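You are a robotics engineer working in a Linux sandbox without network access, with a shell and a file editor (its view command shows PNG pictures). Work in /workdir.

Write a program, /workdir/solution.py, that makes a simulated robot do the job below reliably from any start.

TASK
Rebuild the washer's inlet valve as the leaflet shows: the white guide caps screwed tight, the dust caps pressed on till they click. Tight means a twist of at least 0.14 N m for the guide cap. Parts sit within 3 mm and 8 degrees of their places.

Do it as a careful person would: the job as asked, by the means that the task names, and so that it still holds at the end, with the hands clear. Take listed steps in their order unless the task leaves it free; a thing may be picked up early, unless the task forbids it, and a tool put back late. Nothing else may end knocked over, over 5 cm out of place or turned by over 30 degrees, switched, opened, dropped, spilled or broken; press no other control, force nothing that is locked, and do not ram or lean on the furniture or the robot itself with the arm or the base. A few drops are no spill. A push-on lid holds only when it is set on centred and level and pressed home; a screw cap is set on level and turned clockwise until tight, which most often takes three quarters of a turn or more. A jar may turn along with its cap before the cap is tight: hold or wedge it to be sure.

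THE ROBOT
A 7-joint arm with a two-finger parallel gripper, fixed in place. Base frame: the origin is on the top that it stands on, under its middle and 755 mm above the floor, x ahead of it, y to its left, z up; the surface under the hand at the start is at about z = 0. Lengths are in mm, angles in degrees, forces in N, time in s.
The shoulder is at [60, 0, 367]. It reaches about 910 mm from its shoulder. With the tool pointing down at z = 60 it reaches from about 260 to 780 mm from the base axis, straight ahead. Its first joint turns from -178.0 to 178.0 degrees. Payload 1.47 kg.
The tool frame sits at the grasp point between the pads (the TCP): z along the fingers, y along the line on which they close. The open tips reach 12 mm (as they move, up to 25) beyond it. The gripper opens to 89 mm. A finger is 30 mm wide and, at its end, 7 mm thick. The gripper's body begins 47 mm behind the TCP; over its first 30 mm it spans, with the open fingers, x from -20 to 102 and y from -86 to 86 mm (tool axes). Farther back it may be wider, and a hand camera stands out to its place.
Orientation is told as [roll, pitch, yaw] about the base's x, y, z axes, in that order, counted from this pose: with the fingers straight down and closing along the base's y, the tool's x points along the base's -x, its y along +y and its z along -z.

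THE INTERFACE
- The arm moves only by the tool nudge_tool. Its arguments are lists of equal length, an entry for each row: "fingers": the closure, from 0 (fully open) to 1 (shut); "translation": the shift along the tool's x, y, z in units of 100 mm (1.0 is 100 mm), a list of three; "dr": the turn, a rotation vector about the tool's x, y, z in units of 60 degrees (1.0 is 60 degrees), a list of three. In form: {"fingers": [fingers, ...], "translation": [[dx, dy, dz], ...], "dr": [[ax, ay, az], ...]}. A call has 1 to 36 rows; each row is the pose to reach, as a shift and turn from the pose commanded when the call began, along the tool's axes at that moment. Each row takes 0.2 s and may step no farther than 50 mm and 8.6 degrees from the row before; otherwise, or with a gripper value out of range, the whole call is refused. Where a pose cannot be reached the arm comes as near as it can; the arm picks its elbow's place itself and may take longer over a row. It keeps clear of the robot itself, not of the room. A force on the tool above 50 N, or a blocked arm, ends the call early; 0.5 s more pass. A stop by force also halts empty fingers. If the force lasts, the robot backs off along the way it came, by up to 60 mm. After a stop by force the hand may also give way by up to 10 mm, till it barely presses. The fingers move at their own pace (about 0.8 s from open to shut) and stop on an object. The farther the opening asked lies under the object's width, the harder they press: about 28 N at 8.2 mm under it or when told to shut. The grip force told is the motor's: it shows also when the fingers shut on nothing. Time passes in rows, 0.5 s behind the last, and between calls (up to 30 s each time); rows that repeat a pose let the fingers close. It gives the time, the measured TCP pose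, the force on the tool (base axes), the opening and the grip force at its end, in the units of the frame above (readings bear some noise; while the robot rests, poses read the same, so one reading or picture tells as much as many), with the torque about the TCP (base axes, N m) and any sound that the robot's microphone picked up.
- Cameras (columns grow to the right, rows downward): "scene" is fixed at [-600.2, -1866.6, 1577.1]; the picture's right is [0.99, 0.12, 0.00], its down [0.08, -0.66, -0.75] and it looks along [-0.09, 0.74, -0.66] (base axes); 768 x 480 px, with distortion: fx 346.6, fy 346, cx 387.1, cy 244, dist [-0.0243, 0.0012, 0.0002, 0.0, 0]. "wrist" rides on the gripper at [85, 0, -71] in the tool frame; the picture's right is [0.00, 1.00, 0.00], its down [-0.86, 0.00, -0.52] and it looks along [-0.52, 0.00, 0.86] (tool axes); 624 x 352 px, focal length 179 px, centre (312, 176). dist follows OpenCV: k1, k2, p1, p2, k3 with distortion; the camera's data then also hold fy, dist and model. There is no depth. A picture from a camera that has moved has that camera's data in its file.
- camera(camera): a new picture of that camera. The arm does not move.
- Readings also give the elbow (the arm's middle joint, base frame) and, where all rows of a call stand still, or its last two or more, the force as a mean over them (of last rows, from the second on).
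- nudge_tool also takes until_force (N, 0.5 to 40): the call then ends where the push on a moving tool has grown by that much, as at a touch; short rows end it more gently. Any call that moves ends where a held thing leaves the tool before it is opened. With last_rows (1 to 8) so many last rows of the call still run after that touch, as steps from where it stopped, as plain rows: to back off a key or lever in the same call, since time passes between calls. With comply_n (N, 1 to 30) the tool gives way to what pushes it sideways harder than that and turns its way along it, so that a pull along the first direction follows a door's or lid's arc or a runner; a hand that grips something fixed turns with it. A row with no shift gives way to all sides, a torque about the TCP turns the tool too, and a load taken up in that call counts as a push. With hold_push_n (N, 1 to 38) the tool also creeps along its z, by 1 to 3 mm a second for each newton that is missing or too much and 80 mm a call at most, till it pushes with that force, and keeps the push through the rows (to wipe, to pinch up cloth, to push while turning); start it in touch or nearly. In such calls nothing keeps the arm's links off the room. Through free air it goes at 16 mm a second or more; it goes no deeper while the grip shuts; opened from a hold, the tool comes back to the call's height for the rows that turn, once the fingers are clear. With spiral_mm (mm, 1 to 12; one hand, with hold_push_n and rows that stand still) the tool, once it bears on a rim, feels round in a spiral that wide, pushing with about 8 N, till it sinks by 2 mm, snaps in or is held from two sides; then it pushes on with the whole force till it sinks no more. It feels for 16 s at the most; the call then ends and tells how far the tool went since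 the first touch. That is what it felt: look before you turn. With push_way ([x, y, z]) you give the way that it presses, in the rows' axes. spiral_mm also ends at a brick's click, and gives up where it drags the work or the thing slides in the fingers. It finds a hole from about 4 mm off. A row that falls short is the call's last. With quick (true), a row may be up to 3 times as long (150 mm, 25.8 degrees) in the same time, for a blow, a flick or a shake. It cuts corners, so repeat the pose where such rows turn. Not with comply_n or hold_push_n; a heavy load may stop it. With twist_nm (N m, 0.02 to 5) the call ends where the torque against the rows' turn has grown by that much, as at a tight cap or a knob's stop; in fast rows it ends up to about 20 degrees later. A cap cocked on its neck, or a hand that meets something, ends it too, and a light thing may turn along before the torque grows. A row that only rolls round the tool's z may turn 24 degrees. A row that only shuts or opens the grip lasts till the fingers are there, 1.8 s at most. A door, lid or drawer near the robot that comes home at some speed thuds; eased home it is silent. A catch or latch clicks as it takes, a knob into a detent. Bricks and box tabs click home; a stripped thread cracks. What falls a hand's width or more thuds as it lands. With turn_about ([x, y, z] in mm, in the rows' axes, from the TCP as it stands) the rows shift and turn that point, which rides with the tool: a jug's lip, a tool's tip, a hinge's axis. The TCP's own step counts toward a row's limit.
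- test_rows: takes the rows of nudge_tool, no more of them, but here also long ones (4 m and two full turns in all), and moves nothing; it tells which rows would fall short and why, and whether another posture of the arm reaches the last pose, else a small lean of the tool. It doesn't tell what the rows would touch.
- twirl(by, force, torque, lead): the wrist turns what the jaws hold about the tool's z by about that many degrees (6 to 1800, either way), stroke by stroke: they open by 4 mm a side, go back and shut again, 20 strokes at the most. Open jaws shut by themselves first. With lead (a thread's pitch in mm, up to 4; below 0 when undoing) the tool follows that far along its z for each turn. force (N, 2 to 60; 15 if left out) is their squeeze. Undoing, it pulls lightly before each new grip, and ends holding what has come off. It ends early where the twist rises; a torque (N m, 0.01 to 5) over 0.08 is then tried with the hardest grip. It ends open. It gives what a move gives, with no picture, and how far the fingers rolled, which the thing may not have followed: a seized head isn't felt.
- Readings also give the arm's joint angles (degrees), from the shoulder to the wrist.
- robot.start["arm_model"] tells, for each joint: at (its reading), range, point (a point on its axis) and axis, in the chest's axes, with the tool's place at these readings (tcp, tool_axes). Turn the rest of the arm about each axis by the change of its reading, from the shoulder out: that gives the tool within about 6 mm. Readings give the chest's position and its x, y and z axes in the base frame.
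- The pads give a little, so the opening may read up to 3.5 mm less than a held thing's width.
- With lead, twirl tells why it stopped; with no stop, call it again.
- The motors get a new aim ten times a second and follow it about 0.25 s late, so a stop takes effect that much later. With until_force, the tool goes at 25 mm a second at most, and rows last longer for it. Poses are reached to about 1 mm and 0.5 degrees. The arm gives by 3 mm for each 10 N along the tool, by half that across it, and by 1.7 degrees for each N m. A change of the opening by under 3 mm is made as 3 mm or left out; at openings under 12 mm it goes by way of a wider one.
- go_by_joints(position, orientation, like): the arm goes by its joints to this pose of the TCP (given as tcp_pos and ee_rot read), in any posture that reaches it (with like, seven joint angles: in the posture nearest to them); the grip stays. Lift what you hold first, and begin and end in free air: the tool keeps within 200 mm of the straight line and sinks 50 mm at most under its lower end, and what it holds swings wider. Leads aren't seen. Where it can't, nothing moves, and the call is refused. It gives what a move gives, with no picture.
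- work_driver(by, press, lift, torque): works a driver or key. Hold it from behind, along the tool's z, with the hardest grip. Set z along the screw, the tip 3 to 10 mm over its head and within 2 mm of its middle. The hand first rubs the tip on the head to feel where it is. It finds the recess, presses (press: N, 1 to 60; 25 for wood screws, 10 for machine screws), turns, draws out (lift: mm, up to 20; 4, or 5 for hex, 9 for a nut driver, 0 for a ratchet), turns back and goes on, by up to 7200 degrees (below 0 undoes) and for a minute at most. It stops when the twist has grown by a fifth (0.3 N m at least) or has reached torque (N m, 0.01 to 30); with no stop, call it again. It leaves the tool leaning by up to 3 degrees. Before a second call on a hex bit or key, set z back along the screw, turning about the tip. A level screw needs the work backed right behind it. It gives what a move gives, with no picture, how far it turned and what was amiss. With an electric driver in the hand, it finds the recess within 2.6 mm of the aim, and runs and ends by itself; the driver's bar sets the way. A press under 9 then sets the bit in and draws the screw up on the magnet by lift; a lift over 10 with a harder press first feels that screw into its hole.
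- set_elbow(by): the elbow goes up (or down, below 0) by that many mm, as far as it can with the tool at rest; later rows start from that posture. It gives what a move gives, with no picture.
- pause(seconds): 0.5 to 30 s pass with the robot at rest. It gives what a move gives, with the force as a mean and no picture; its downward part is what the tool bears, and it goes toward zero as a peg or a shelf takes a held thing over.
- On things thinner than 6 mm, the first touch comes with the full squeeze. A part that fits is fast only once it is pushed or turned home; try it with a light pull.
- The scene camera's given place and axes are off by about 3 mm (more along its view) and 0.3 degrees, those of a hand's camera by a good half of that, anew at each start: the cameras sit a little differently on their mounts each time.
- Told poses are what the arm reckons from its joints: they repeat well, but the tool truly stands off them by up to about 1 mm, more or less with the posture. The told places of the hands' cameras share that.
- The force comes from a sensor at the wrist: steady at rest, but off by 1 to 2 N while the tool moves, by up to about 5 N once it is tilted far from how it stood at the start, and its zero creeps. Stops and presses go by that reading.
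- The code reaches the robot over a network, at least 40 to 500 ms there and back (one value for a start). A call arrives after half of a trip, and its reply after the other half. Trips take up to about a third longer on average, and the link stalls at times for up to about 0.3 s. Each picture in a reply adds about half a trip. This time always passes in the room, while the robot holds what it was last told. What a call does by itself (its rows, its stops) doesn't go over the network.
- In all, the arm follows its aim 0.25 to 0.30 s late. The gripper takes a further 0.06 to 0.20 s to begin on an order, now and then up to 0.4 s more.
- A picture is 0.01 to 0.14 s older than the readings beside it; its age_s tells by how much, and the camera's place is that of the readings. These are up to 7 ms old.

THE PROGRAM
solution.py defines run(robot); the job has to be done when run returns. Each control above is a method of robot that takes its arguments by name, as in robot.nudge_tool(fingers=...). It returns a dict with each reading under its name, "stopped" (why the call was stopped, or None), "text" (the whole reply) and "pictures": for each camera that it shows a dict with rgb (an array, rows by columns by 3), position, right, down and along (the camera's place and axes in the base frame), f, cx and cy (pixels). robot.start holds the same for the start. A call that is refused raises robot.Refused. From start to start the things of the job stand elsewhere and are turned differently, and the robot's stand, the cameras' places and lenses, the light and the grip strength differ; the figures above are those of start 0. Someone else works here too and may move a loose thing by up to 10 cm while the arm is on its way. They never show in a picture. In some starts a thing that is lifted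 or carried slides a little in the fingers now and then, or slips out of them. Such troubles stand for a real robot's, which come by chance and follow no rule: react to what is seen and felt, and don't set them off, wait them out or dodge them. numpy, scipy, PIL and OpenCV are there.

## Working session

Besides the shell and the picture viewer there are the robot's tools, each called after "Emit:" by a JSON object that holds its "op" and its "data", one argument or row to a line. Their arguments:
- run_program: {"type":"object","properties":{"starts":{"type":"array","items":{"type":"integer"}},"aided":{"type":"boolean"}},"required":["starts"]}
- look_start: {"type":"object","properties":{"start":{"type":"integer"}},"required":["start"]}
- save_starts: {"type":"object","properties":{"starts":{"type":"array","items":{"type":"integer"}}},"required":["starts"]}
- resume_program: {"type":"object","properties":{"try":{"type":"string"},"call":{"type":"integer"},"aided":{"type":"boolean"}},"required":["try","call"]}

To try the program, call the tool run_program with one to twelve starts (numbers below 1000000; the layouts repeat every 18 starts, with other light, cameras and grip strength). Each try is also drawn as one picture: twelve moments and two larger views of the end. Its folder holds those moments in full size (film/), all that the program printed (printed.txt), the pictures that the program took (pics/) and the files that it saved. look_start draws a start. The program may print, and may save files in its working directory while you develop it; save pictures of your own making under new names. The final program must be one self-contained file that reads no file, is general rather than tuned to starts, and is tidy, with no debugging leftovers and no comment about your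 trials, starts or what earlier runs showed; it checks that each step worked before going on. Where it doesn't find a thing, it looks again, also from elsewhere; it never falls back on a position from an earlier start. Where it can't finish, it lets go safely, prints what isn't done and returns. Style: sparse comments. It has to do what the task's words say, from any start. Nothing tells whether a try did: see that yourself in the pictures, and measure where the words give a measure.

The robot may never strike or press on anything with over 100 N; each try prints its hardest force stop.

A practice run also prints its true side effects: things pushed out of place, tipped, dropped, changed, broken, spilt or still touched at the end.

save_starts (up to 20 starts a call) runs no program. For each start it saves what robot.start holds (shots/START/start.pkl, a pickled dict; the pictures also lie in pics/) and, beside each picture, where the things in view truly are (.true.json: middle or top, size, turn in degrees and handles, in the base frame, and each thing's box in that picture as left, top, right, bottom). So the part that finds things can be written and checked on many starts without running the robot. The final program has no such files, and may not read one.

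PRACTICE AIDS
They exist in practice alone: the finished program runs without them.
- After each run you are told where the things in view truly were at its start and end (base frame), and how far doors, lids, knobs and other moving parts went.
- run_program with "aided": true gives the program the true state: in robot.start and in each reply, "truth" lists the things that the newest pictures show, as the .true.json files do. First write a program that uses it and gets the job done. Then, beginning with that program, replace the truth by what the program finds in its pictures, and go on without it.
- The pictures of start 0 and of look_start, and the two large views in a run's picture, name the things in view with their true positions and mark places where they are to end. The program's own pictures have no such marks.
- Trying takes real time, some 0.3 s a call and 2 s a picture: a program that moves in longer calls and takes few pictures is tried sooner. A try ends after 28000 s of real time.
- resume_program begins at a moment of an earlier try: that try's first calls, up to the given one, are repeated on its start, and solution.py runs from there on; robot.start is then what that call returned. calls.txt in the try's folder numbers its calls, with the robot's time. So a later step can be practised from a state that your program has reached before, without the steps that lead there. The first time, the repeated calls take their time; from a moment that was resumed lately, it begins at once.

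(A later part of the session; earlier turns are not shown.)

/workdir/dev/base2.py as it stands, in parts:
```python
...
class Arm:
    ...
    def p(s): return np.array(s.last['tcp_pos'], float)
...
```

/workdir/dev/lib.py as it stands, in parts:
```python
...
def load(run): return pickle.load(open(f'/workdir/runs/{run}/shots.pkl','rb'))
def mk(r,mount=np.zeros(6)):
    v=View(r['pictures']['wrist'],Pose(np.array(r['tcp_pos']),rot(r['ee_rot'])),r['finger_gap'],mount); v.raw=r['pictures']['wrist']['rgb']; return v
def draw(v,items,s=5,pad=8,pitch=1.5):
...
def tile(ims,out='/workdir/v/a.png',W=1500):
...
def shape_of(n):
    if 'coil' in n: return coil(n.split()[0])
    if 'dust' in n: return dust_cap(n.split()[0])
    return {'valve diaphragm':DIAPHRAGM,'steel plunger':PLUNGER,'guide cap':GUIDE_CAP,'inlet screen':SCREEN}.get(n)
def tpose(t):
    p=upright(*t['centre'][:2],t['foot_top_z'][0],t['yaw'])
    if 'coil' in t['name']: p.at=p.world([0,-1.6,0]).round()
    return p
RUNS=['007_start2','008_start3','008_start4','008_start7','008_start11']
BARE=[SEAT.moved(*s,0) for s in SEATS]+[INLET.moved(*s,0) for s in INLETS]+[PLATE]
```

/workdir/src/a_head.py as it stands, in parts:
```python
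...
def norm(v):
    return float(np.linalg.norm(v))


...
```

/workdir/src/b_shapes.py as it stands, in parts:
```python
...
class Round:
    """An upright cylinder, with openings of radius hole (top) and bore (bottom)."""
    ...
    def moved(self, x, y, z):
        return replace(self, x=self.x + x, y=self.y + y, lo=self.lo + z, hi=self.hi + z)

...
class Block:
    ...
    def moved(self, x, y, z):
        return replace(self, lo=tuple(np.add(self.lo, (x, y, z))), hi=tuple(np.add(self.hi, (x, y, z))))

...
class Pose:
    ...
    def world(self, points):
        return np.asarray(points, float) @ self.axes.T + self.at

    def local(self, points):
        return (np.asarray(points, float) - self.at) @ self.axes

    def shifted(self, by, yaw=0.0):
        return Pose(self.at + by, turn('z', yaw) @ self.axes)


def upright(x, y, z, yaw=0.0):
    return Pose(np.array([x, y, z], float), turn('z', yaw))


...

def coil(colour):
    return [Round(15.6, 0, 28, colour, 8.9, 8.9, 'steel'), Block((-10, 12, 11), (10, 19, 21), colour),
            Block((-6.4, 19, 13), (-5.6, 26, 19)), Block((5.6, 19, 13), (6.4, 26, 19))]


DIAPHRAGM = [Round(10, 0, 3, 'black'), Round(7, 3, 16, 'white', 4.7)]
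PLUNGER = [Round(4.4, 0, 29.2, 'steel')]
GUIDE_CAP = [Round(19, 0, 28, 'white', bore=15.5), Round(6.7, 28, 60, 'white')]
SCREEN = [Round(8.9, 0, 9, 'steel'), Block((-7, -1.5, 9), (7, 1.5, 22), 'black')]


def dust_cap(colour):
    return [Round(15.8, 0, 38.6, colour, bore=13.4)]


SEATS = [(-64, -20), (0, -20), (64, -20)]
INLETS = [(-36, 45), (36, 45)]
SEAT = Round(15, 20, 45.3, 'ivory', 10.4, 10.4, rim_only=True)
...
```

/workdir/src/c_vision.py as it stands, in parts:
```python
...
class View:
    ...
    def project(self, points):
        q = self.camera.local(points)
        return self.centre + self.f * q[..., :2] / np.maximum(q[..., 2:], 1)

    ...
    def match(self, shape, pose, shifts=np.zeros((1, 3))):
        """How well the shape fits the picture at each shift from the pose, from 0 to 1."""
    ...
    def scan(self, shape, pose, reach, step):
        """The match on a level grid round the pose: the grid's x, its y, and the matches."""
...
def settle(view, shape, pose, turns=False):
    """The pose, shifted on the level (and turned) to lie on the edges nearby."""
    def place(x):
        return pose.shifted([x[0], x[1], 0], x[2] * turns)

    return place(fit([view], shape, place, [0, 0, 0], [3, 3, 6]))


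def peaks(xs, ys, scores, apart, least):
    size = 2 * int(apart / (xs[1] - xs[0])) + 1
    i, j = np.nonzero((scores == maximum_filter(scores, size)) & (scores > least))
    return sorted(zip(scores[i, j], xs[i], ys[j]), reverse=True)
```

```bash
cd /workdir/dev; cat > t9.py <<'E'
from lib import *
M=pickle.load(open('v/mounts.pkl','rb'))
names=['valve diaphragm','steel plunger','guide cap','red solenoid coil','yellow solenoid coil','blue solenoid coil','inlet screen','red dust cap','blue dust cap']
for run in RUNS:
    S=load(run); print(run)
    for k in (0,5,6):
        r=S[k][1]; v=mk(r,M[run][3:]); line=[]; t0=time.time()
        for n in names:
            T=[t for t in r['truth'] if t['name']==n and (k==0 or abs(t['centre'][1]-r['tcp_pos'][1])<150)]
            if not T: continue
            xs,ys,m=v.scan(shape_of(n),upright(270,r['tcp_pos'][1],5,-90),(140,450 if k==0 else 220),1.5)
            P=peaks(xs,ys,m,12,0.05)
            good=[max([p[0] for p in P if norm(np.array(p[1:])-tpose(t).at[:2])<3]+[0]) for t in T]
            bad=[p for p in P if all(norm(np.array(p[1:])-tpose(t).at[:2])>3 for t in r['truth'] if t['name']==n)][:1] or [(0,0,0)]
            line.append('%s %s/%.2f@%d,%d'%(n[:3]+n.split()[1][:3],' '.join('%.2f'%g for g in good),*bad[0]))
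        print('  ',k,' | '.join(line),'%.0fs'%(time.time()-t0))
E
python t9.py; cat > t10.py <<'E'
from lib import *
M=pickle.load(open('v/mounts.pkl','rb'))
E={};ims=[]
for run in RUNS:
    S=load(run); done=set()
    for tag,r in S:
        if tag!='pre': continue
        n=r['part']; v=mk(r,M[run][3:])
        t=min([t for t in r['truth'] if t['name']==n],key=lambda t:norm(np.array(t['centre'][:2])-r['tcp_pos'][:2]))
        if t['tilt']>5 or abs(t['yaw']+90)>1: continue
        tp=tpose(t); sh=shape_of(n)
        xs,ys,m=v.scan(sh,tp.shifted([.3,-.2,0]),15,0.6); P=peaks(xs,ys,m,3,0)
        p0=upright(P[0][1],P[0][2],5,-90); p=settle(v,sh,p0,'coil' in n or 'screen' in n)
        key=n.split()[-1] if 'dust' not in n else 'dust'
        E.setdefault(key,[]).append(np.r_[P[0][0],P[1][0] if len(P)>1 else 0,(p0.at-tp.at)[:2],(p.at-tp.at)[:2],p.yaw+90])
        if key not in done and run in RUNS[:3]: done.add(key); ims.append(draw(v,[(sh,p)],s=240))
for k,e in E.items():
    e=np.array(e); print(k,len(e),'min',e[:,0].min().round(2),'max2',e[:,1].max().round(2),'mean',e.mean(0),'sd',e.std(0))
tile(ims)
E
python t10.py
```

```text
007_start2
   0 valdia 0.00 0.00 0.41/0.51@176,95 | steplu 0.00 0.18 0.14/0.54@397,-98 | guicap 0.00 0.53 0.66/0.53@296,165 | redsol 0.00/0.29@298,-492 | yelsol 0.00/0.38@299,-557 | blusol 0.00/0.40@298,-428 | inlscr 0.00 0.00/0.36@251,-228 | reddus 0.00/0.56@182,-528 10s
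   5 valdia 0.61 0.58 0.49/0.30@292,107 | steplu 0.20 0.18 0.23/0.62@158,244 | guicap 0.64 0.59 0.48/0.33@146,-43 2s
   6 redsol 0.29/0.30@295,-429 | yelsol 0.33/0.30@295,-429 | blusol 0.30/0.29@295,-495 | inlscr 0.38 0.38/0.42@290,-495 | reddus 0.57/0.21@298,-492 | bludus 0.67/0.24@296,-431 5s
008_start3
   0 valdia 0.59 0.69 0.62/0.30@343,-195 | steplu 0.00 0.08 0.12/0.43@344,-330 | guicap 0.63 0.67 0.68/0.30@262,-219 | redsol 0.40/0.37@322,-246 | yelsol 0.49/0.37@322,-246 | blusol 0.54/0.37@322,-246 | inlscr 0.35 0.38/0.33@317,-247 | reddus 0.63/0.18@346,-583 10s
   5 redsol 0.52/0.55@346,-530 | yelsol 0.48/0.55@346,-530 | blusol 0.55/0.52@346,-594 | inlscr 0.43 0.47/0.33@341,-597 | reddus 0.65/0.37@346,-593 | bludus 0.70/0.39@346,-531 5s
   6 valdia 0.68 0.65 0.61/0.37@343,-8 | steplu 0.19 0.23 0.24/0.49@172,-134 | guicap 0.69 0.59 0.51/0.21@130,-198 2s
008_start4
   0 valdia 0.57 0.59 0.62/0.27@319,-178 | steplu 0.11 0.13 0.00/0.54@397,-155 | guicap 0.60 0.65 0.67/0.28@209,-277 | redsol 0.36/0.31@295,-197 | yelsol 0.00/0.45@296,-607 | blusol 0.50/0.31@295,-197 | inlscr 0.36 0.37/0.33@283,-193 | reddus 0.00/0.61@179,-577 11s
   5 redsol 0.40/0.19@407,-451 | yelsol 0.46/0.19@407,-451 | blusol 0.40/0.22@164,-509 | inlscr 0.40 0.39/0.45@287,-545 | reddus 0.53/0.21@298,-542 | bludus 0.70/0.32@298,-479 5s
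   6 valdia 0.64 0.59 0.61/0.24@292,56 | steplu 0.10 0.15 0.22/0.49@172,-72 | guicap 0.62 0.62 0.50/0.20@410,-123 2s
008_start7
   0 valdia 0.62 0.61 0.58/0.26@404,-247 | steplu 0.00 0.00 0.06/0.55@398,-202 | guicap 0.61 0.67 0.71/0.28@221,-361 | redsol 0.35/0.27@292,-264 | yelsol 0.43/0.27@292,-264 | blusol 0.53/0.27@292,-264 | inlscr 0.35 0.36/0.30@404,-202 | reddus 0.64/0.15@296,-583 11s
   5 redsol 0.40/0.16@295,-659 | yelsol 0.44/0.40@295,-593 | blusol 0.41/0.40@295,-593 | inlscr 0.40 0.40/0.42@289,-595 | reddus 0.61/0.28@298,-593 | bludus 0.69/0.26@298,-532 5s
   6 valdia 0.66 0.60 0.60/0.29@293,8 | steplu 0.12 0.17 0.18/0.47@172,-147 | guicap 0.67 0.67 0.49/0.23@130,-211 2s
008_start11
   0 valdia 0.55 0.59 0.54/0.27@350,-265 | steplu 0.00 0.00 0.07/0.45@352,-331 | guicap 0.60 0.64 0.61/0.33@343,-214 | redsol 0.31/0.31@334,-245 | yelsol 0.45/0.31@334,-245 | blusol 0.51/0.31@334,-245 | inlscr 0.29 0.31/0.35@328,-247 | reddus 0.60/0.14@344,-584 11s
   5 redsol 0.46/0.46@346,-529 | yelsol 0.45/0.46@346,-594 | blusol 0.46/0.46@346,-594 | inlscr 0.39 0.38/0.31@340,-597 | reddus 0.62/0.33@346,-594 | bludus 0.69/0.36@346,-532 4s
   6 valdia 0.59 0.59 0.50/0.37@173,-124 | steplu 0.12 0.24 0.27/0.49@175,-132 | guicap 0.69 0.61 0.50/0.19@149,-183 2s
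diaphragm 15 min 0.66 max2 0.09 mean [ 0.7   0.08 -0.22  0.04  0.    0.1   0.  ] sd [0.02 0.01 0.43 0.37 0.58 0.35 0.  ]
plunger 15 min 0.06 max2 0.11 mean [ 0.11  0.08 -1.5  -0.36 -1.86 -0.28  0.  ] sd [0.02 0.02 3.87 1.17 4.19 1.3  0.  ]
cap 14 min 0.58 max2 0.21 mean [0.64 0.14 0.13 0.23 0.24 0.32 0.  ] sd [0.03 0.05 0.35 0.35 0.34 0.31 0.  ]
coil 15 min 0.3 max2 0.11 mean [0.36 0.03 0.38 0.24 0.11 0.24 0.3 ] sd [0.04 0.02 0.57 0.64 0.72 0.35 1.46]
screen 10 min 0.37 max2 0.06 mean [0.47 0.05 0.   0.76 0.06 0.16 0.24] sd [0.05 0.01 0.3  0.4  0.17 0.41 0.5 ]
dust 10 min 0.66 max2 0.0 mean [0.69 0.   0.66 0.04 0.6  0.07 0.  ] sd [0.02 0.   0.29 0.29 0.24 0.34 0.  ]
```

View /workdir/v/a.png

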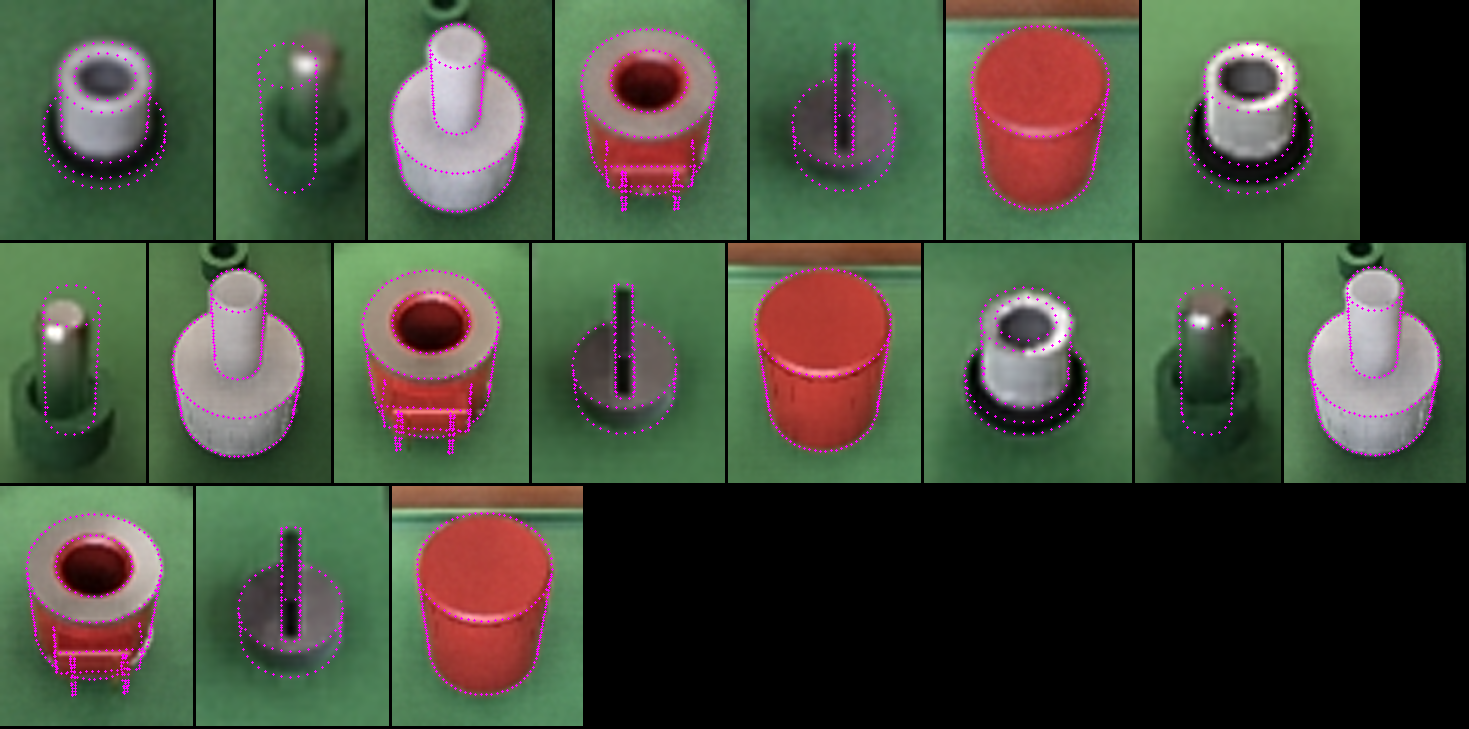

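```bash
cd /workdir/dev; cat >> lib.py <<'E'
def crop(v,P,half,n=240):
    d=np.array(P,float)-v.camera.at; L=np.linalg.norm(d); d/=L
    r=np.cross(d,[0,0,1]); r/=np.linalg.norm(r); dn=np.cross(d,r)
    a,b=np.meshgrid(np.linspace(-half,half,n),np.linspace(-half,half,n))
    uv=v.project(np.array(P)+a[...,None]*r+b[...,None]*dn).astype(np.float32)
    return cv2.remap(v.raw,uv[...,0],uv[...,1],cv2.INTER_LANCZOS4)
E
cat > t11.py <<'E'
from lib import *
M=pickle.load(open('v/mounts.pkl','rb'))
ims=[]
for run in RUNS:
    S=load(run)
    P=[t for k in (5,6) for t in S[k][1]['truth'] if 'plunger' in t['name']]; P=sorted({tuple(t['centre']) for t in P},key=lambda c:-c[1])[1]
    pre=[r for t,r in S if t=='pre']
    sv=min((S[5][1],S[6][1]),key=lambda r:abs(r['tcp_pos'][1]-P[1]))
    dia=min([r for r in pre if 'diaph' in r['part']],key=lambda r:abs(r['tcp_pos'][1]-P[1]))
    plu=min([r for r in pre if 'plung' in r['part']],key=lambda r:abs(r['tcp_pos'][1]-P[1]))
    cap=min([r for r in pre if 'guide' in r['part']],key=lambda r:abs(r['tcp_pos'][1]-P[1]))
    for r in (sv,dia,plu): ims.append(crop(mk(r,M[run][3:]),P,22))
    if run==RUNS[-1]:
        for k in (1,2,3): ims.append(crop(mk(S[k][1],M[run][3:]),P,22))
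tile(ims,W=1470)
E
python t11.py
```

```text
(no output)
```

View /workdir/v/a.png

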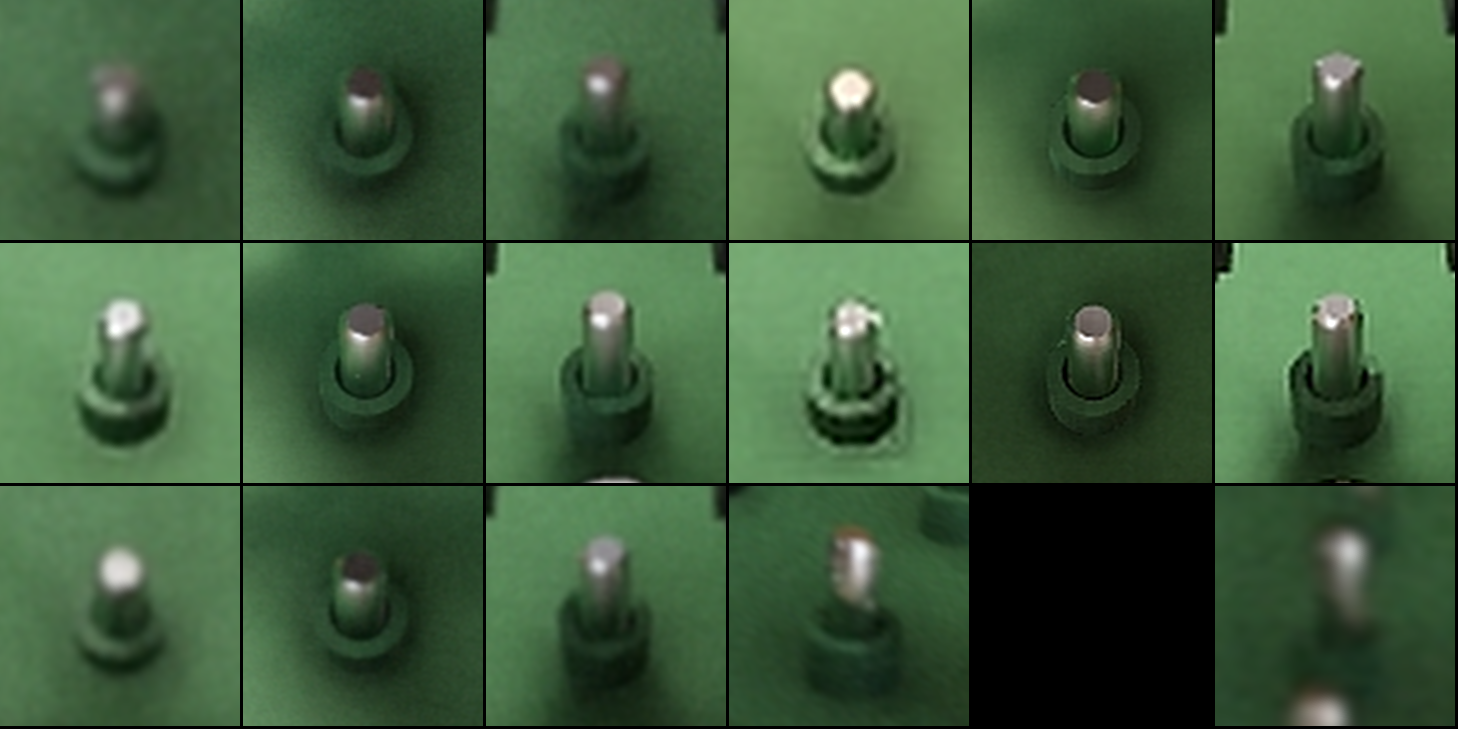

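```bash
cd /workdir/dev; cat > t12.py <<'E'
from lib import *
from scipy.optimize import minimize
M=pickle.load(open('v/mounts.pkl','rb'))
data={}
for run in RUNS:
    for tag,r in load(run):
        if tag!='pre': continue
        v=None
        for t in r['truth']:
            n=t['name']
            if shape_of(n) is None or t['tilt']>2 or abs(t['yaw']+90)>1 or abs(t['foot_top_z'][0]-5)>.6: continue
            tp=tpose(t); cam=np.array(r['pictures']['wrist']['position'])
            if norm(tp.at[:2]-cam[:2])>130 or abs(tp.at[1]-cam[1])>(40 if 'screen' not in n else 100): continue
            if n!=r['part'] and not 'plunger' in n and not 'screen' in n: continue
            v=v or mk(r,M[run][3:])
            data.setdefault(n.split()[-1] if 'dust' not in n else 'dust',[]).append((v,tp,n.split()[0],r['part']==n))
B={
'diaphragm':(lambda p,c:[Round(p[0],p[5],p[1],'black'),Round(p[2],p[1],p[3],'white',p[4])],[10,3,7,16,4.7,0]),
'plunger':(lambda p,c:[Round(p[0],29,p[6],'steel',rim_only=True),Round(p[1],0,p[2],'steel'),Round(p[3],0,p[4],'green',p[5],p[5])],[3.3,4.4,28.5,8.5,11,5.3,30]),
'cap':(lambda p,c:[Round(p[0],p[4],p[1],'white',bore=15.5),Round(p[2],p[1],p[3],'white')],[19,28,6.7,60,0]),
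'coil':(lambda p,c:[Round(p[0],0,p[1],c,p[2],p[2],'steel'),Round(p[2],0,p[1]-.1,c,p[3],p[3],rim_only=True),Block((-p[4],12,p[6]),(p[4],p[5],p[7]),c),Block((-p[8]-.3,p[5],p[10]),(-p[8]+.3,p[9],p[11])),Block((p[8]-.3,p[5],p[10]),(p[8]+.3,p[9],p[11]))],[15.6,28,8.9,7.3,10,19,11,21,6,26,13,19]),
'screen':(lambda p,c:[Round(p[0],p[5],p[1],'steel'),Block((-p[2],-p[3],p[1]),(p[2],p[3],p[4]),'black')],[8.9,9,7,1.5,22,0]),
'dust':(lambda p,c:[Round(p[0],p[2],p[1],c,bore=13.4)],[15.8,38.6,0]),
}
g=np.stack(np.meshgrid(np.arange(-1.2,1.3,.3),np.arange(-.9,1,.3),0.,indexing='ij'),-1).reshape(-1,3)
for k in sys.argv[1:]:
    f,p=B[k]; p=np.array(p,float); D=data[k]
    def sc(p):
        o=[]
        for v,tp,c,own in D:
            m=v.match(f(p,c),tp,g)-0.01*(g**2).sum(1); o.append(m.max())
        return np.mean(o)
    best=sc(p); print(k,len(D),best)
    for st in (.6,.3,.15):
        for rep in range(2):
            for i in range(len(p)):
                for s in (st,-st):
                    for j in range(4):
                        q=p.copy(); q[i]+=s; b=sc(q)
                        if b>best: best,p=b,q
                        else: break
    print('  ',p,best)
    for o in (True,False):
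        E=[]
        for v,tp,c,own in D:
            if own!=o: continue
            xs,ys,m=v.scan(f(p,c),tp.shifted([.1,-.1,0]),6,0.3); P=peaks(xs,ys,m,2,0)
            if not P: continue
            p0=upright(P[0][1],P[0][2],5,-90); q=settle(v,f(p,c),p0); E.append(np.r_[P[0][0],P[1][0] if len(P)>1 else 0,(p0.at-tp.at)[:2],(q.at-tp.at)[:2]])
        if E: E=np.array(E); print('  ',o,len(E),E.mean(0),E.std(0))
E
python t12.py diaphragm plunger cap > /tmp/o1 & python t12.py coil screen dust; wait; cat /tmp/o1
```

```text
coil 15 0.39614806257709284
   [15.6  27.85  8.45  7.    8.8  20.35 10.85 21.    6.15 26.15 13.45 19.45] 0.46843433008133245
   True 15 [ 0.47  0.01  0.06  0.2  -0.09  0.23] [0.04 0.04 0.33 0.39 0.34 0.35]
screen 15 0.5244220986143913
   [ 8.9   8.55  5.8   1.35 20.35  6.45] 0.6215036500358623
   True 15 [0.63 0.07 0.04 0.66 0.06 0.4 ] [0.06 0.02 0.35 0.42 0.35 0.36]
dust 10 0.6884608395695836
   [15.8  37.25 -0.15] 0.6991104431484907
   True 10 [ 0.7   0.    0.01 -0.01 -0.05  0.07] [0.03 0.   0.3  0.33 0.23 0.36]
diaphragm 15 0.7067118890811456
   [10.    2.85  7.   15.7   4.4   1.8 ] 0.734050168703989
   True 15 [ 0.74  0.    0.02 -0.08  0.13  0.09] [0.02 0.   0.42 0.34 0.32 0.35]
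plunger 30 0.3461198237588125
   [ 4.35  4.1  29.4   8.8  11.6   3.05 29.4 ] 0.40600974017446656
   True 15 [0.38 0.06 0.94 0.28 0.59 0.23] [0.05 0.09 0.62 0.37 0.4  0.26]
   False 15 [0.45 0.04 0.52 0.22 0.44 0.13] [0.05 0.06 0.42 0.43 0.35 0.35]
cap 14 0.6356560220581412
   [19.3  28.    6.55 60.    0.75] 0.6395624980537302
   True 14 [0.64 0.   0.12 0.16 0.14 0.32] [0.03 0.01 0.27 0.45 0.34 0.32]
```

```bash
cd /workdir/src; python - <<'E'
s=open('b_shapes.py').read()
i=s.index('def coil(colour)'); j=s.index('SEATS =')
s=s[:i]+'''def coil(colour):
    return [Round(15.6, 0, 27.9, colour, 8.5, 8.5, 'steel'), Round(8.5, 0, 27.8, colour, 7, 7, rim_only=True),
            Block((-8.8, 12, 11), (8.8, 20.3, 21), colour),
            Block((-6.4, 20.3, 13.4), (-5.8, 26.1, 19.4)), Block((5.8, 20.3, 13.4), (6.4, 26.1, 19.4))]


def dust_cap(colour):
    return [Round(15.8, 0, 37.4, colour, bore=13.4)]


DIAPHRAGM = [Round(10, 1.2, 2.9, 'black'), Round(7, 2.9, 15.7, 'white', 4.4)]
PLUNGER = [Round(4.2, 0, 29, 'steel')]
HOLDER = Round(8.7, 0, 11.4, 'green', 4.9, 4.9)
GUIDE_CAP = [Round(19.2, 0.5, 28, 'white', bore=15.5), Round(6.6, 28, 60, 'white')]
SCREEN = [Round(8.9, 1, 8.7, 'steel'), Block((-5.9, -1.4, 8.7), (5.9, 1.4, 21.3), 'black')]

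'''+s[j:]
open('b_shapes.py','w').write(s)
E
cd ../dev; cat > t13.py <<'E'
from lib import *
M=pickle.load(open('v/mounts.pkl','rb'))
HOME={'valve diaphragm':40,'steel plunger':47,'guide cap':34,'coil':62,'inlet screen':46,'dust':34}
GRIP={'valve diaphragm':9.5,'steel plunger':16,'guide cap':12,'coil':10,'inlet screen':14,'dust':19}
key=lambda n:'coil' if 'coil' in n else 'dust' if 'dust' in n else n
E={};H={};A={};B={};ims=[];ims2=[]
for run in RUNS[1:]:
    S=load(run); body=list(BARE); bp=upright(*M[run][:2],0,M[run][2])
    for tag,r in S:
        if tag not in('pre','shut','hover','after'): continue
        n=r['part']; k=key(n); v=mk(r,M[run][3:]); sh=shape_of(n)
        tool=v.in_the_way[0][1]
        if tag=='pre':
            t=min([t for t in r['truth'] if t['name']==n],key=lambda t:norm(np.array(t['centre'][:2])-r['tcp_pos'][:2])); tp=tpose(t)
            s2=sh+[HOLDER]*('plung' in n)
            xs,ys,m=v.scan(s2,tp.shifted([.3,-.2,0]),10,0.6); P=peaks(xs,ys,m,3,0)
            p=settle(v,s2,upright(P[0][1],P[0][2],5,-90),k in('coil','inlet screen'))
            E.setdefault(k,[]).append(np.r_[P[0][0],P[1][0] if len(P)>1 else 0,(p.at-tp.at)[:2],p.yaw+90]); part=p
        if tag=='shut':
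            own=Pose(tool.local(part.at),tool.axes.T@part.axes); own.at[1]=0
        if tag in('shut','hover'):
            held=Pose(tool.world(own.at),tool.axes@own.axes)
            dz=np.arange(-10,4,.25); m=v.match(sh,held,dz[:,None]*UP)
            H.setdefault((k,tag),[]).append((m.max(),dz[m.argmax()]))
            if tag=='hover' and run in RUNS[1:3] and r['idx'] in (1,4,7,10,12,15): ims.append(draw(v,[(sh,held)],s=240,pitch=2))
        if tag in('hover','after'):
            if tag=='hover': v.in_the_way.append((sh,held))
            xs,ys,m=v.scan(body,bp,6,1.0); P=peaks(xs,ys,m,3,0)
            q=settle(v,body,upright(P[0][1],P[0][2],0,bp.yaw),True)
            tb=[t for t in r['truth'] if 'body' in t['name']][0]
            B.setdefault((k,tag),[]).append(np.r_[P[0][0],(q.at-bp.at)[:2],q.yaw-bp.yaw]); bp=q
        if tag=='after':
            pp=Pose(bp.world([*r['slot'],HOME[k]]),bp.axes); v.in_the_way.append((body,bp))
            dz=np.arange(-3,20,.25); m=v.match(sh,pp,dz[:,None]*UP)
            A.setdefault(k,[]).append((m.max(),dz[m.argmax()],m[dz>3].max()))
            body=body+[p.moved(*r['slot'],HOME[k]) for p in sh]
            if run==RUNS[4] and r['idx'] in (1,4,7,10,12,15): ims2.append(draw(v,[(body,bp)],s=490,pitch=2.5))
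for T in (E,H,B,A):
    print()
    for k,e in T.items(): e=np.array(e); print(k,len(e),'min',e[:,0].min().round(2),'mean',e.mean(0),'sd',e.std(0))
tile(ims+ims2,W=1500)
E
python t13.py
```

```text
Traceback (most recent call last):
  File "/workdir/dev/t13.py", line 29, in <module>
    q=settle(v,body,upright(P[0][1],P[0][2],0,bp.yaw),True)
                            ~^^^
IndexError: list index out of range
```

View /workdir/v/a.png

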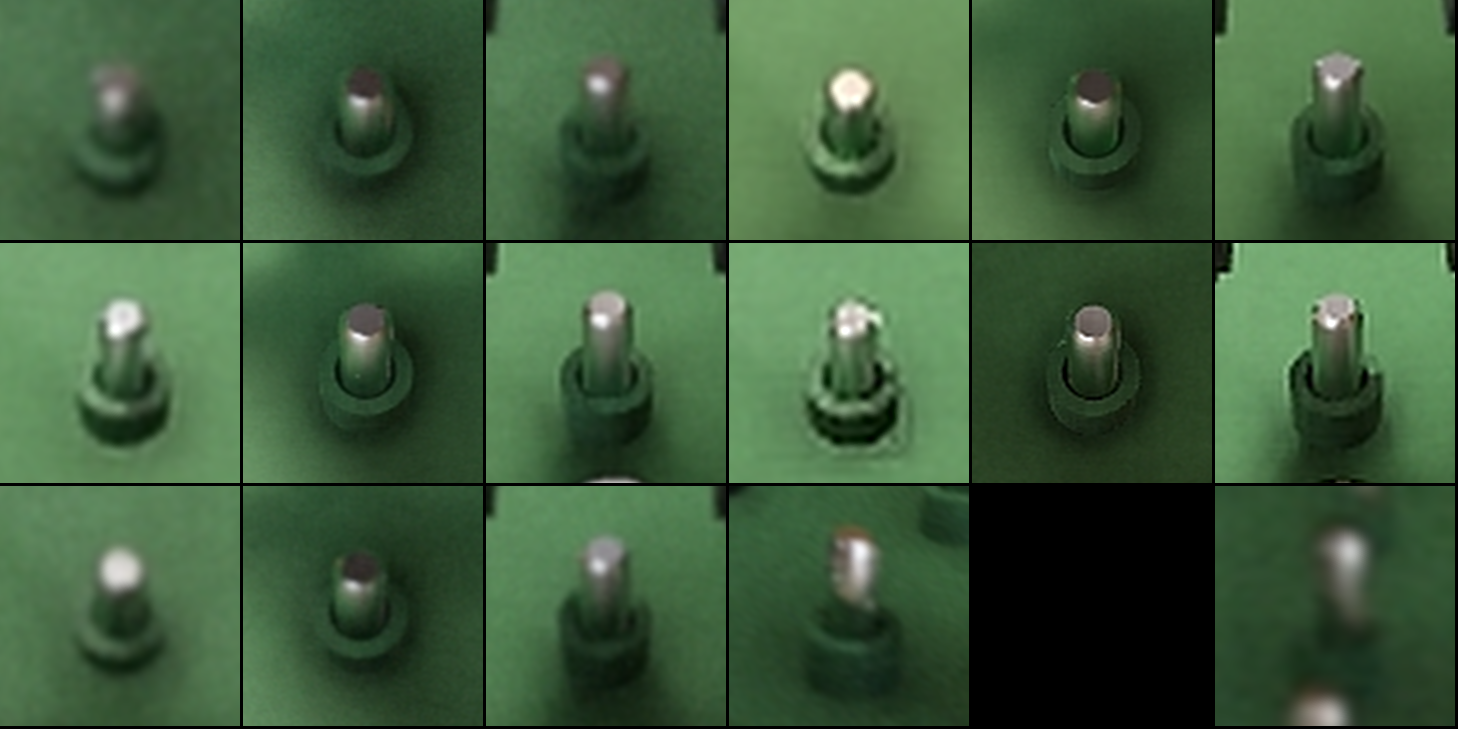

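```bash
cd /workdir; ls; ls src dev runs; wc -l src/* dev/base2.py dev/e6.py; cat src/a_head.py src/b_shapes.py
```

```text
dev
pics
runs
shots
solution.py
src
start0
v
dev:
base.py
base2.py
e1.py
e2.py
e3.py
e4.py
e5.py
e6.py
geo.py
lib.py
runs
shots
t1.py
t10.py
t11.py
t12.py
t13.py
t2.py
t3.py
t4.py
t5.py
t6.py
t7.py
t8.py
t9.py
v
view.py

runs:
002_start1
003_start0
004_start0
005_start0
006_start0
007_start2
008_start11
008_start3
008_start4
008_start7

src:
a_head.py
b_shapes.py
c_vision.py
   40 src/a_head.py
  146 src/b_shapes.py
  162 src/c_vision.py
   65 dev/base2.py
  147 dev/e6.py
  560 total
"""Rebuilds the washer's inlet valve from the parts on the two trays, guided by the wrist camera."""
import math
from dataclasses import dataclass, replace

import cv2
import numpy as np
from scipy.ndimage import maximum_filter
from scipy.optimize import least_squares
from scipy.spatial.transform import Rotation

UP = np.array([0.0, 0.0, 1.0])
DOWN = np.diag([-1.0, 1.0, -1.0])


def turn(axis, degrees):
    return Rotation.from_euler(axis, degrees, degrees=True).as_matrix()


def hand(yaw, lean=0.0):
    """Tool axes: the camera on the side yaw + 180, the fingers leaning away from it."""
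    return turn('z', yaw) @ turn('y', -lean) @ DOWN


def angles(axes):
    return Rotation.from_matrix(axes @ DOWN).as_euler('xyz', degrees=True)


def wrap(angle, period=360.0):
    return (angle + period / 2) % period - period / 2


def norm(v):
    return float(np.linalg.norm(v))


def tip(gap):
    """How far the finger tips reach beyond the TCP."""
    return math.sqrt(55 ** 2 - (gap / 2 - 8.9) ** 2) - 30.04


# ---------------------------------------------------------------- shapes

@dataclass(frozen=True)
class Round:
    """An upright cylinder, with openings of radius hole (top) and bore (bottom)."""
    r: float
    lo: float
    hi: float
    colour: str
    hole: float = 0.0
    bore: float = 0.0
    face: str = ''
    rim_only: bool = False
    x: float = 0.0
    y: float = 0.0

    def moved(self, x, y, z):
        return replace(self, x=self.x + x, y=self.y + y, lo=self.lo + z, hi=self.hi + z)

    def ring(self, r, z, t):
        return np.c_[self.x + r * np.cos(t), self.y + r * np.sin(t), z + 0 * t]

    def edges(self, eye, pitch):
        circles = [(self.r, self.hi), (self.hole, self.hi)]
        if not self.rim_only:
            circles += [(self.r, self.lo), (self.bore, self.lo)]
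        for r, z in circles:
            if r:
                t = np.linspace(0, 2 * np.pi, max(10, int(2 * np.pi * r / pitch)), endpoint=False)
                yield self.ring(r, z, t), np.c_[-np.sin(t), np.cos(t), 0 * t]
        away = math.hypot(eye[0] - self.x, eye[1] - self.y)
        if away > 1.2 * self.r and not self.rim_only:
            z = np.arange(self.lo + pitch / 2, self.hi, pitch)
            for side in (-1, 1):
                t = math.atan2(eye[1] - self.y, eye[0] - self.x) + side * math.acos(self.r / away)
                yield self.ring(self.r, z, t + 0 * z), np.tile(UP, (len(z), 1))

    def faces(self):
        t = np.linspace(0, 2 * np.pi, 12, endpoint=False)
        up = np.tile(UP, (12, 1))
        yield self.ring((self.hole + self.r) / 2, self.hi, t), up, self.face or self.colour
        if not self.rim_only:
            yield self.ring((self.bore + self.r) / 2, self.lo, t), -up, self.face or self.colour
            t = np.linspace(0, 6 * np.pi, 40, endpoint=False)
            z = self.lo + (self.hi - self.lo) * np.linspace(0.2, 0.8, 40)
            yield self.ring(self.r, z, t), np.c_[np.cos(t), np.sin(t), 0 * t], self.colour

    def hides(self, eye, rays):
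        o = eye[:2] - [self.x, self.y]
        a, b = (rays[:, :2] ** 2).sum(1) + 1e-9, rays[:, :2] @ o

        def within(r):
            root = np.sqrt(np.maximum(b * b - a * (o @ o - r * r), 0))
            return (-b - root) / a, (-b + root) / a

        slab = (np.array([[self.lo + 0.3], [self.hi - 0.3]]) - eye[2]) / rays[:, 2]
        enter, leave = within(self.r - 0.3)
        enter = np.maximum(np.maximum(enter, slab.min(0)), 0)
        leave = np.minimum(np.minimum(leave, slab.max(0)), 1)
        first, last = within(min(self.hole, self.bore) + 0.3)
        return (leave > enter) & ((first > enter) | (last < leave))


@dataclass(frozen=True)
class Block:
    lo: tuple
    hi: tuple
    colour: str = ''
    rim_only: bool = False

    def moved(self, x, y, z):
        return replace(self, lo=tuple(np.add(self.lo, (x, y, z))), hi=tuple(np.add(self.hi, (x, y, z))))

    def edges(self, eye, pitch):
        for k in range(3):
            run = np.arange(self.lo[k] + pitch / 2, self.hi[k], pitch * (3 if self.rim_only else 1))
            for a in (self.lo, self.hi):
                for b in (self.lo, self.hi):
                    points = np.empty((len(run), 3))
                    points[:, k], points[:, k - 1], points[:, k - 2] = run, a[k - 1], b[k - 2]
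                    if self.rim_only:
                        points = points[points[:, 2] == self.hi[2]]
                    yield points, np.tile(np.eye(3)[k], (len(points), 1))

    def faces(self):
        middle, size = np.add(self.lo, self.hi) / 2, np.subtract(self.hi, self.lo)
        spread = np.array([[1, 1, 1], [1, -1, -1], [-1, 1, -1], [-1, -1, 1]]) * size / 4
        for out in np.r_[np.eye(3), -np.eye(3)] if self.colour else ():
            yield middle + out * size / 2 + spread * (out == 0), np.tile(out, (4, 1)), self.colour

    def hides(self, eye, rays):
        a, b = (np.add(self.lo, 0.3) - eye) / rays, (np.subtract(self.hi, 0.3) - eye) / rays
        return np.minimum(np.maximum(a, b).min(1), 1) > np.maximum(np.minimum(a, b).max(1), 0)


@dataclass
class Pose:
    at: np.ndarray
    axes: np.ndarray

    @property
    def yaw(self):
        return math.degrees(math.atan2(self.axes[1, 0], self.axes[0, 0]))

    def world(self, points):
        return np.asarray(points, float) @ self.axes.T + self.at

    def local(self, points):
        return (np.asarray(points, float) - self.at) @ self.axes

    def shifted(self, by, yaw=0.0):
        return Pose(self.at + by, turn('z', yaw) @ self.axes)


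def upright(x, y, z, yaw=0.0):
    return Pose(np.array([x, y, z], float), turn('z', yaw))


def hidden(shape, pose, eye, points):
    rays = (points - eye) @ pose.axes + 1e-7
    return np.any([piece.hides(pose.local(eye), rays) for piece in shape], axis=0)


def coil(colour):
    return [Round(15.6, 0, 27.9, colour, 8.5, 8.5, 'steel'), Round(8.5, 0, 27.8, colour, 7, 7, rim_only=True),
            Block((-8.8, 12, 11), (8.8, 20.3, 21), colour),
            Block((-6.4, 20.3, 13.4), (-5.8, 26.1, 19.4)), Block((5.8, 20.3, 13.4), (6.4, 26.1, 19.4))]


def dust_cap(colour):
    return [Round(15.8, 0, 37.4, colour, bore=13.4)]


DIAPHRAGM = [Round(10, 1.2, 2.9, 'black'), Round(7, 2.9, 15.7, 'white', 4.4)]
PLUNGER = [Round(4.2, 0, 29, 'steel')]
HOLDER = Round(8.7, 0, 11.4, 'green', 4.9, 4.9)
GUIDE_CAP = [Round(19.2, 0.5, 28, 'white', bore=15.5), Round(6.6, 28, 60, 'white')]
SCREEN = [Round(8.9, 1, 8.7, 'steel'), Block((-5.9, -1.4, 8.7), (5.9, 1.4, 21.3), 'black')]

SEATS = [(-64, -20), (0, -20), (64, -20)]
INLETS = [(-36, 45), (36, 45)]
SEAT = Round(15, 20, 45.3, 'ivory', 10.4, 10.4, rim_only=True)
INLET = Round(13, 20, 56, 'ivory', 9.4, 9.4, rim_only=True)
PLATE = Block((-99.3, -67.5, 0), (99.3, 67.5, 8.5), rim_only=True)
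```

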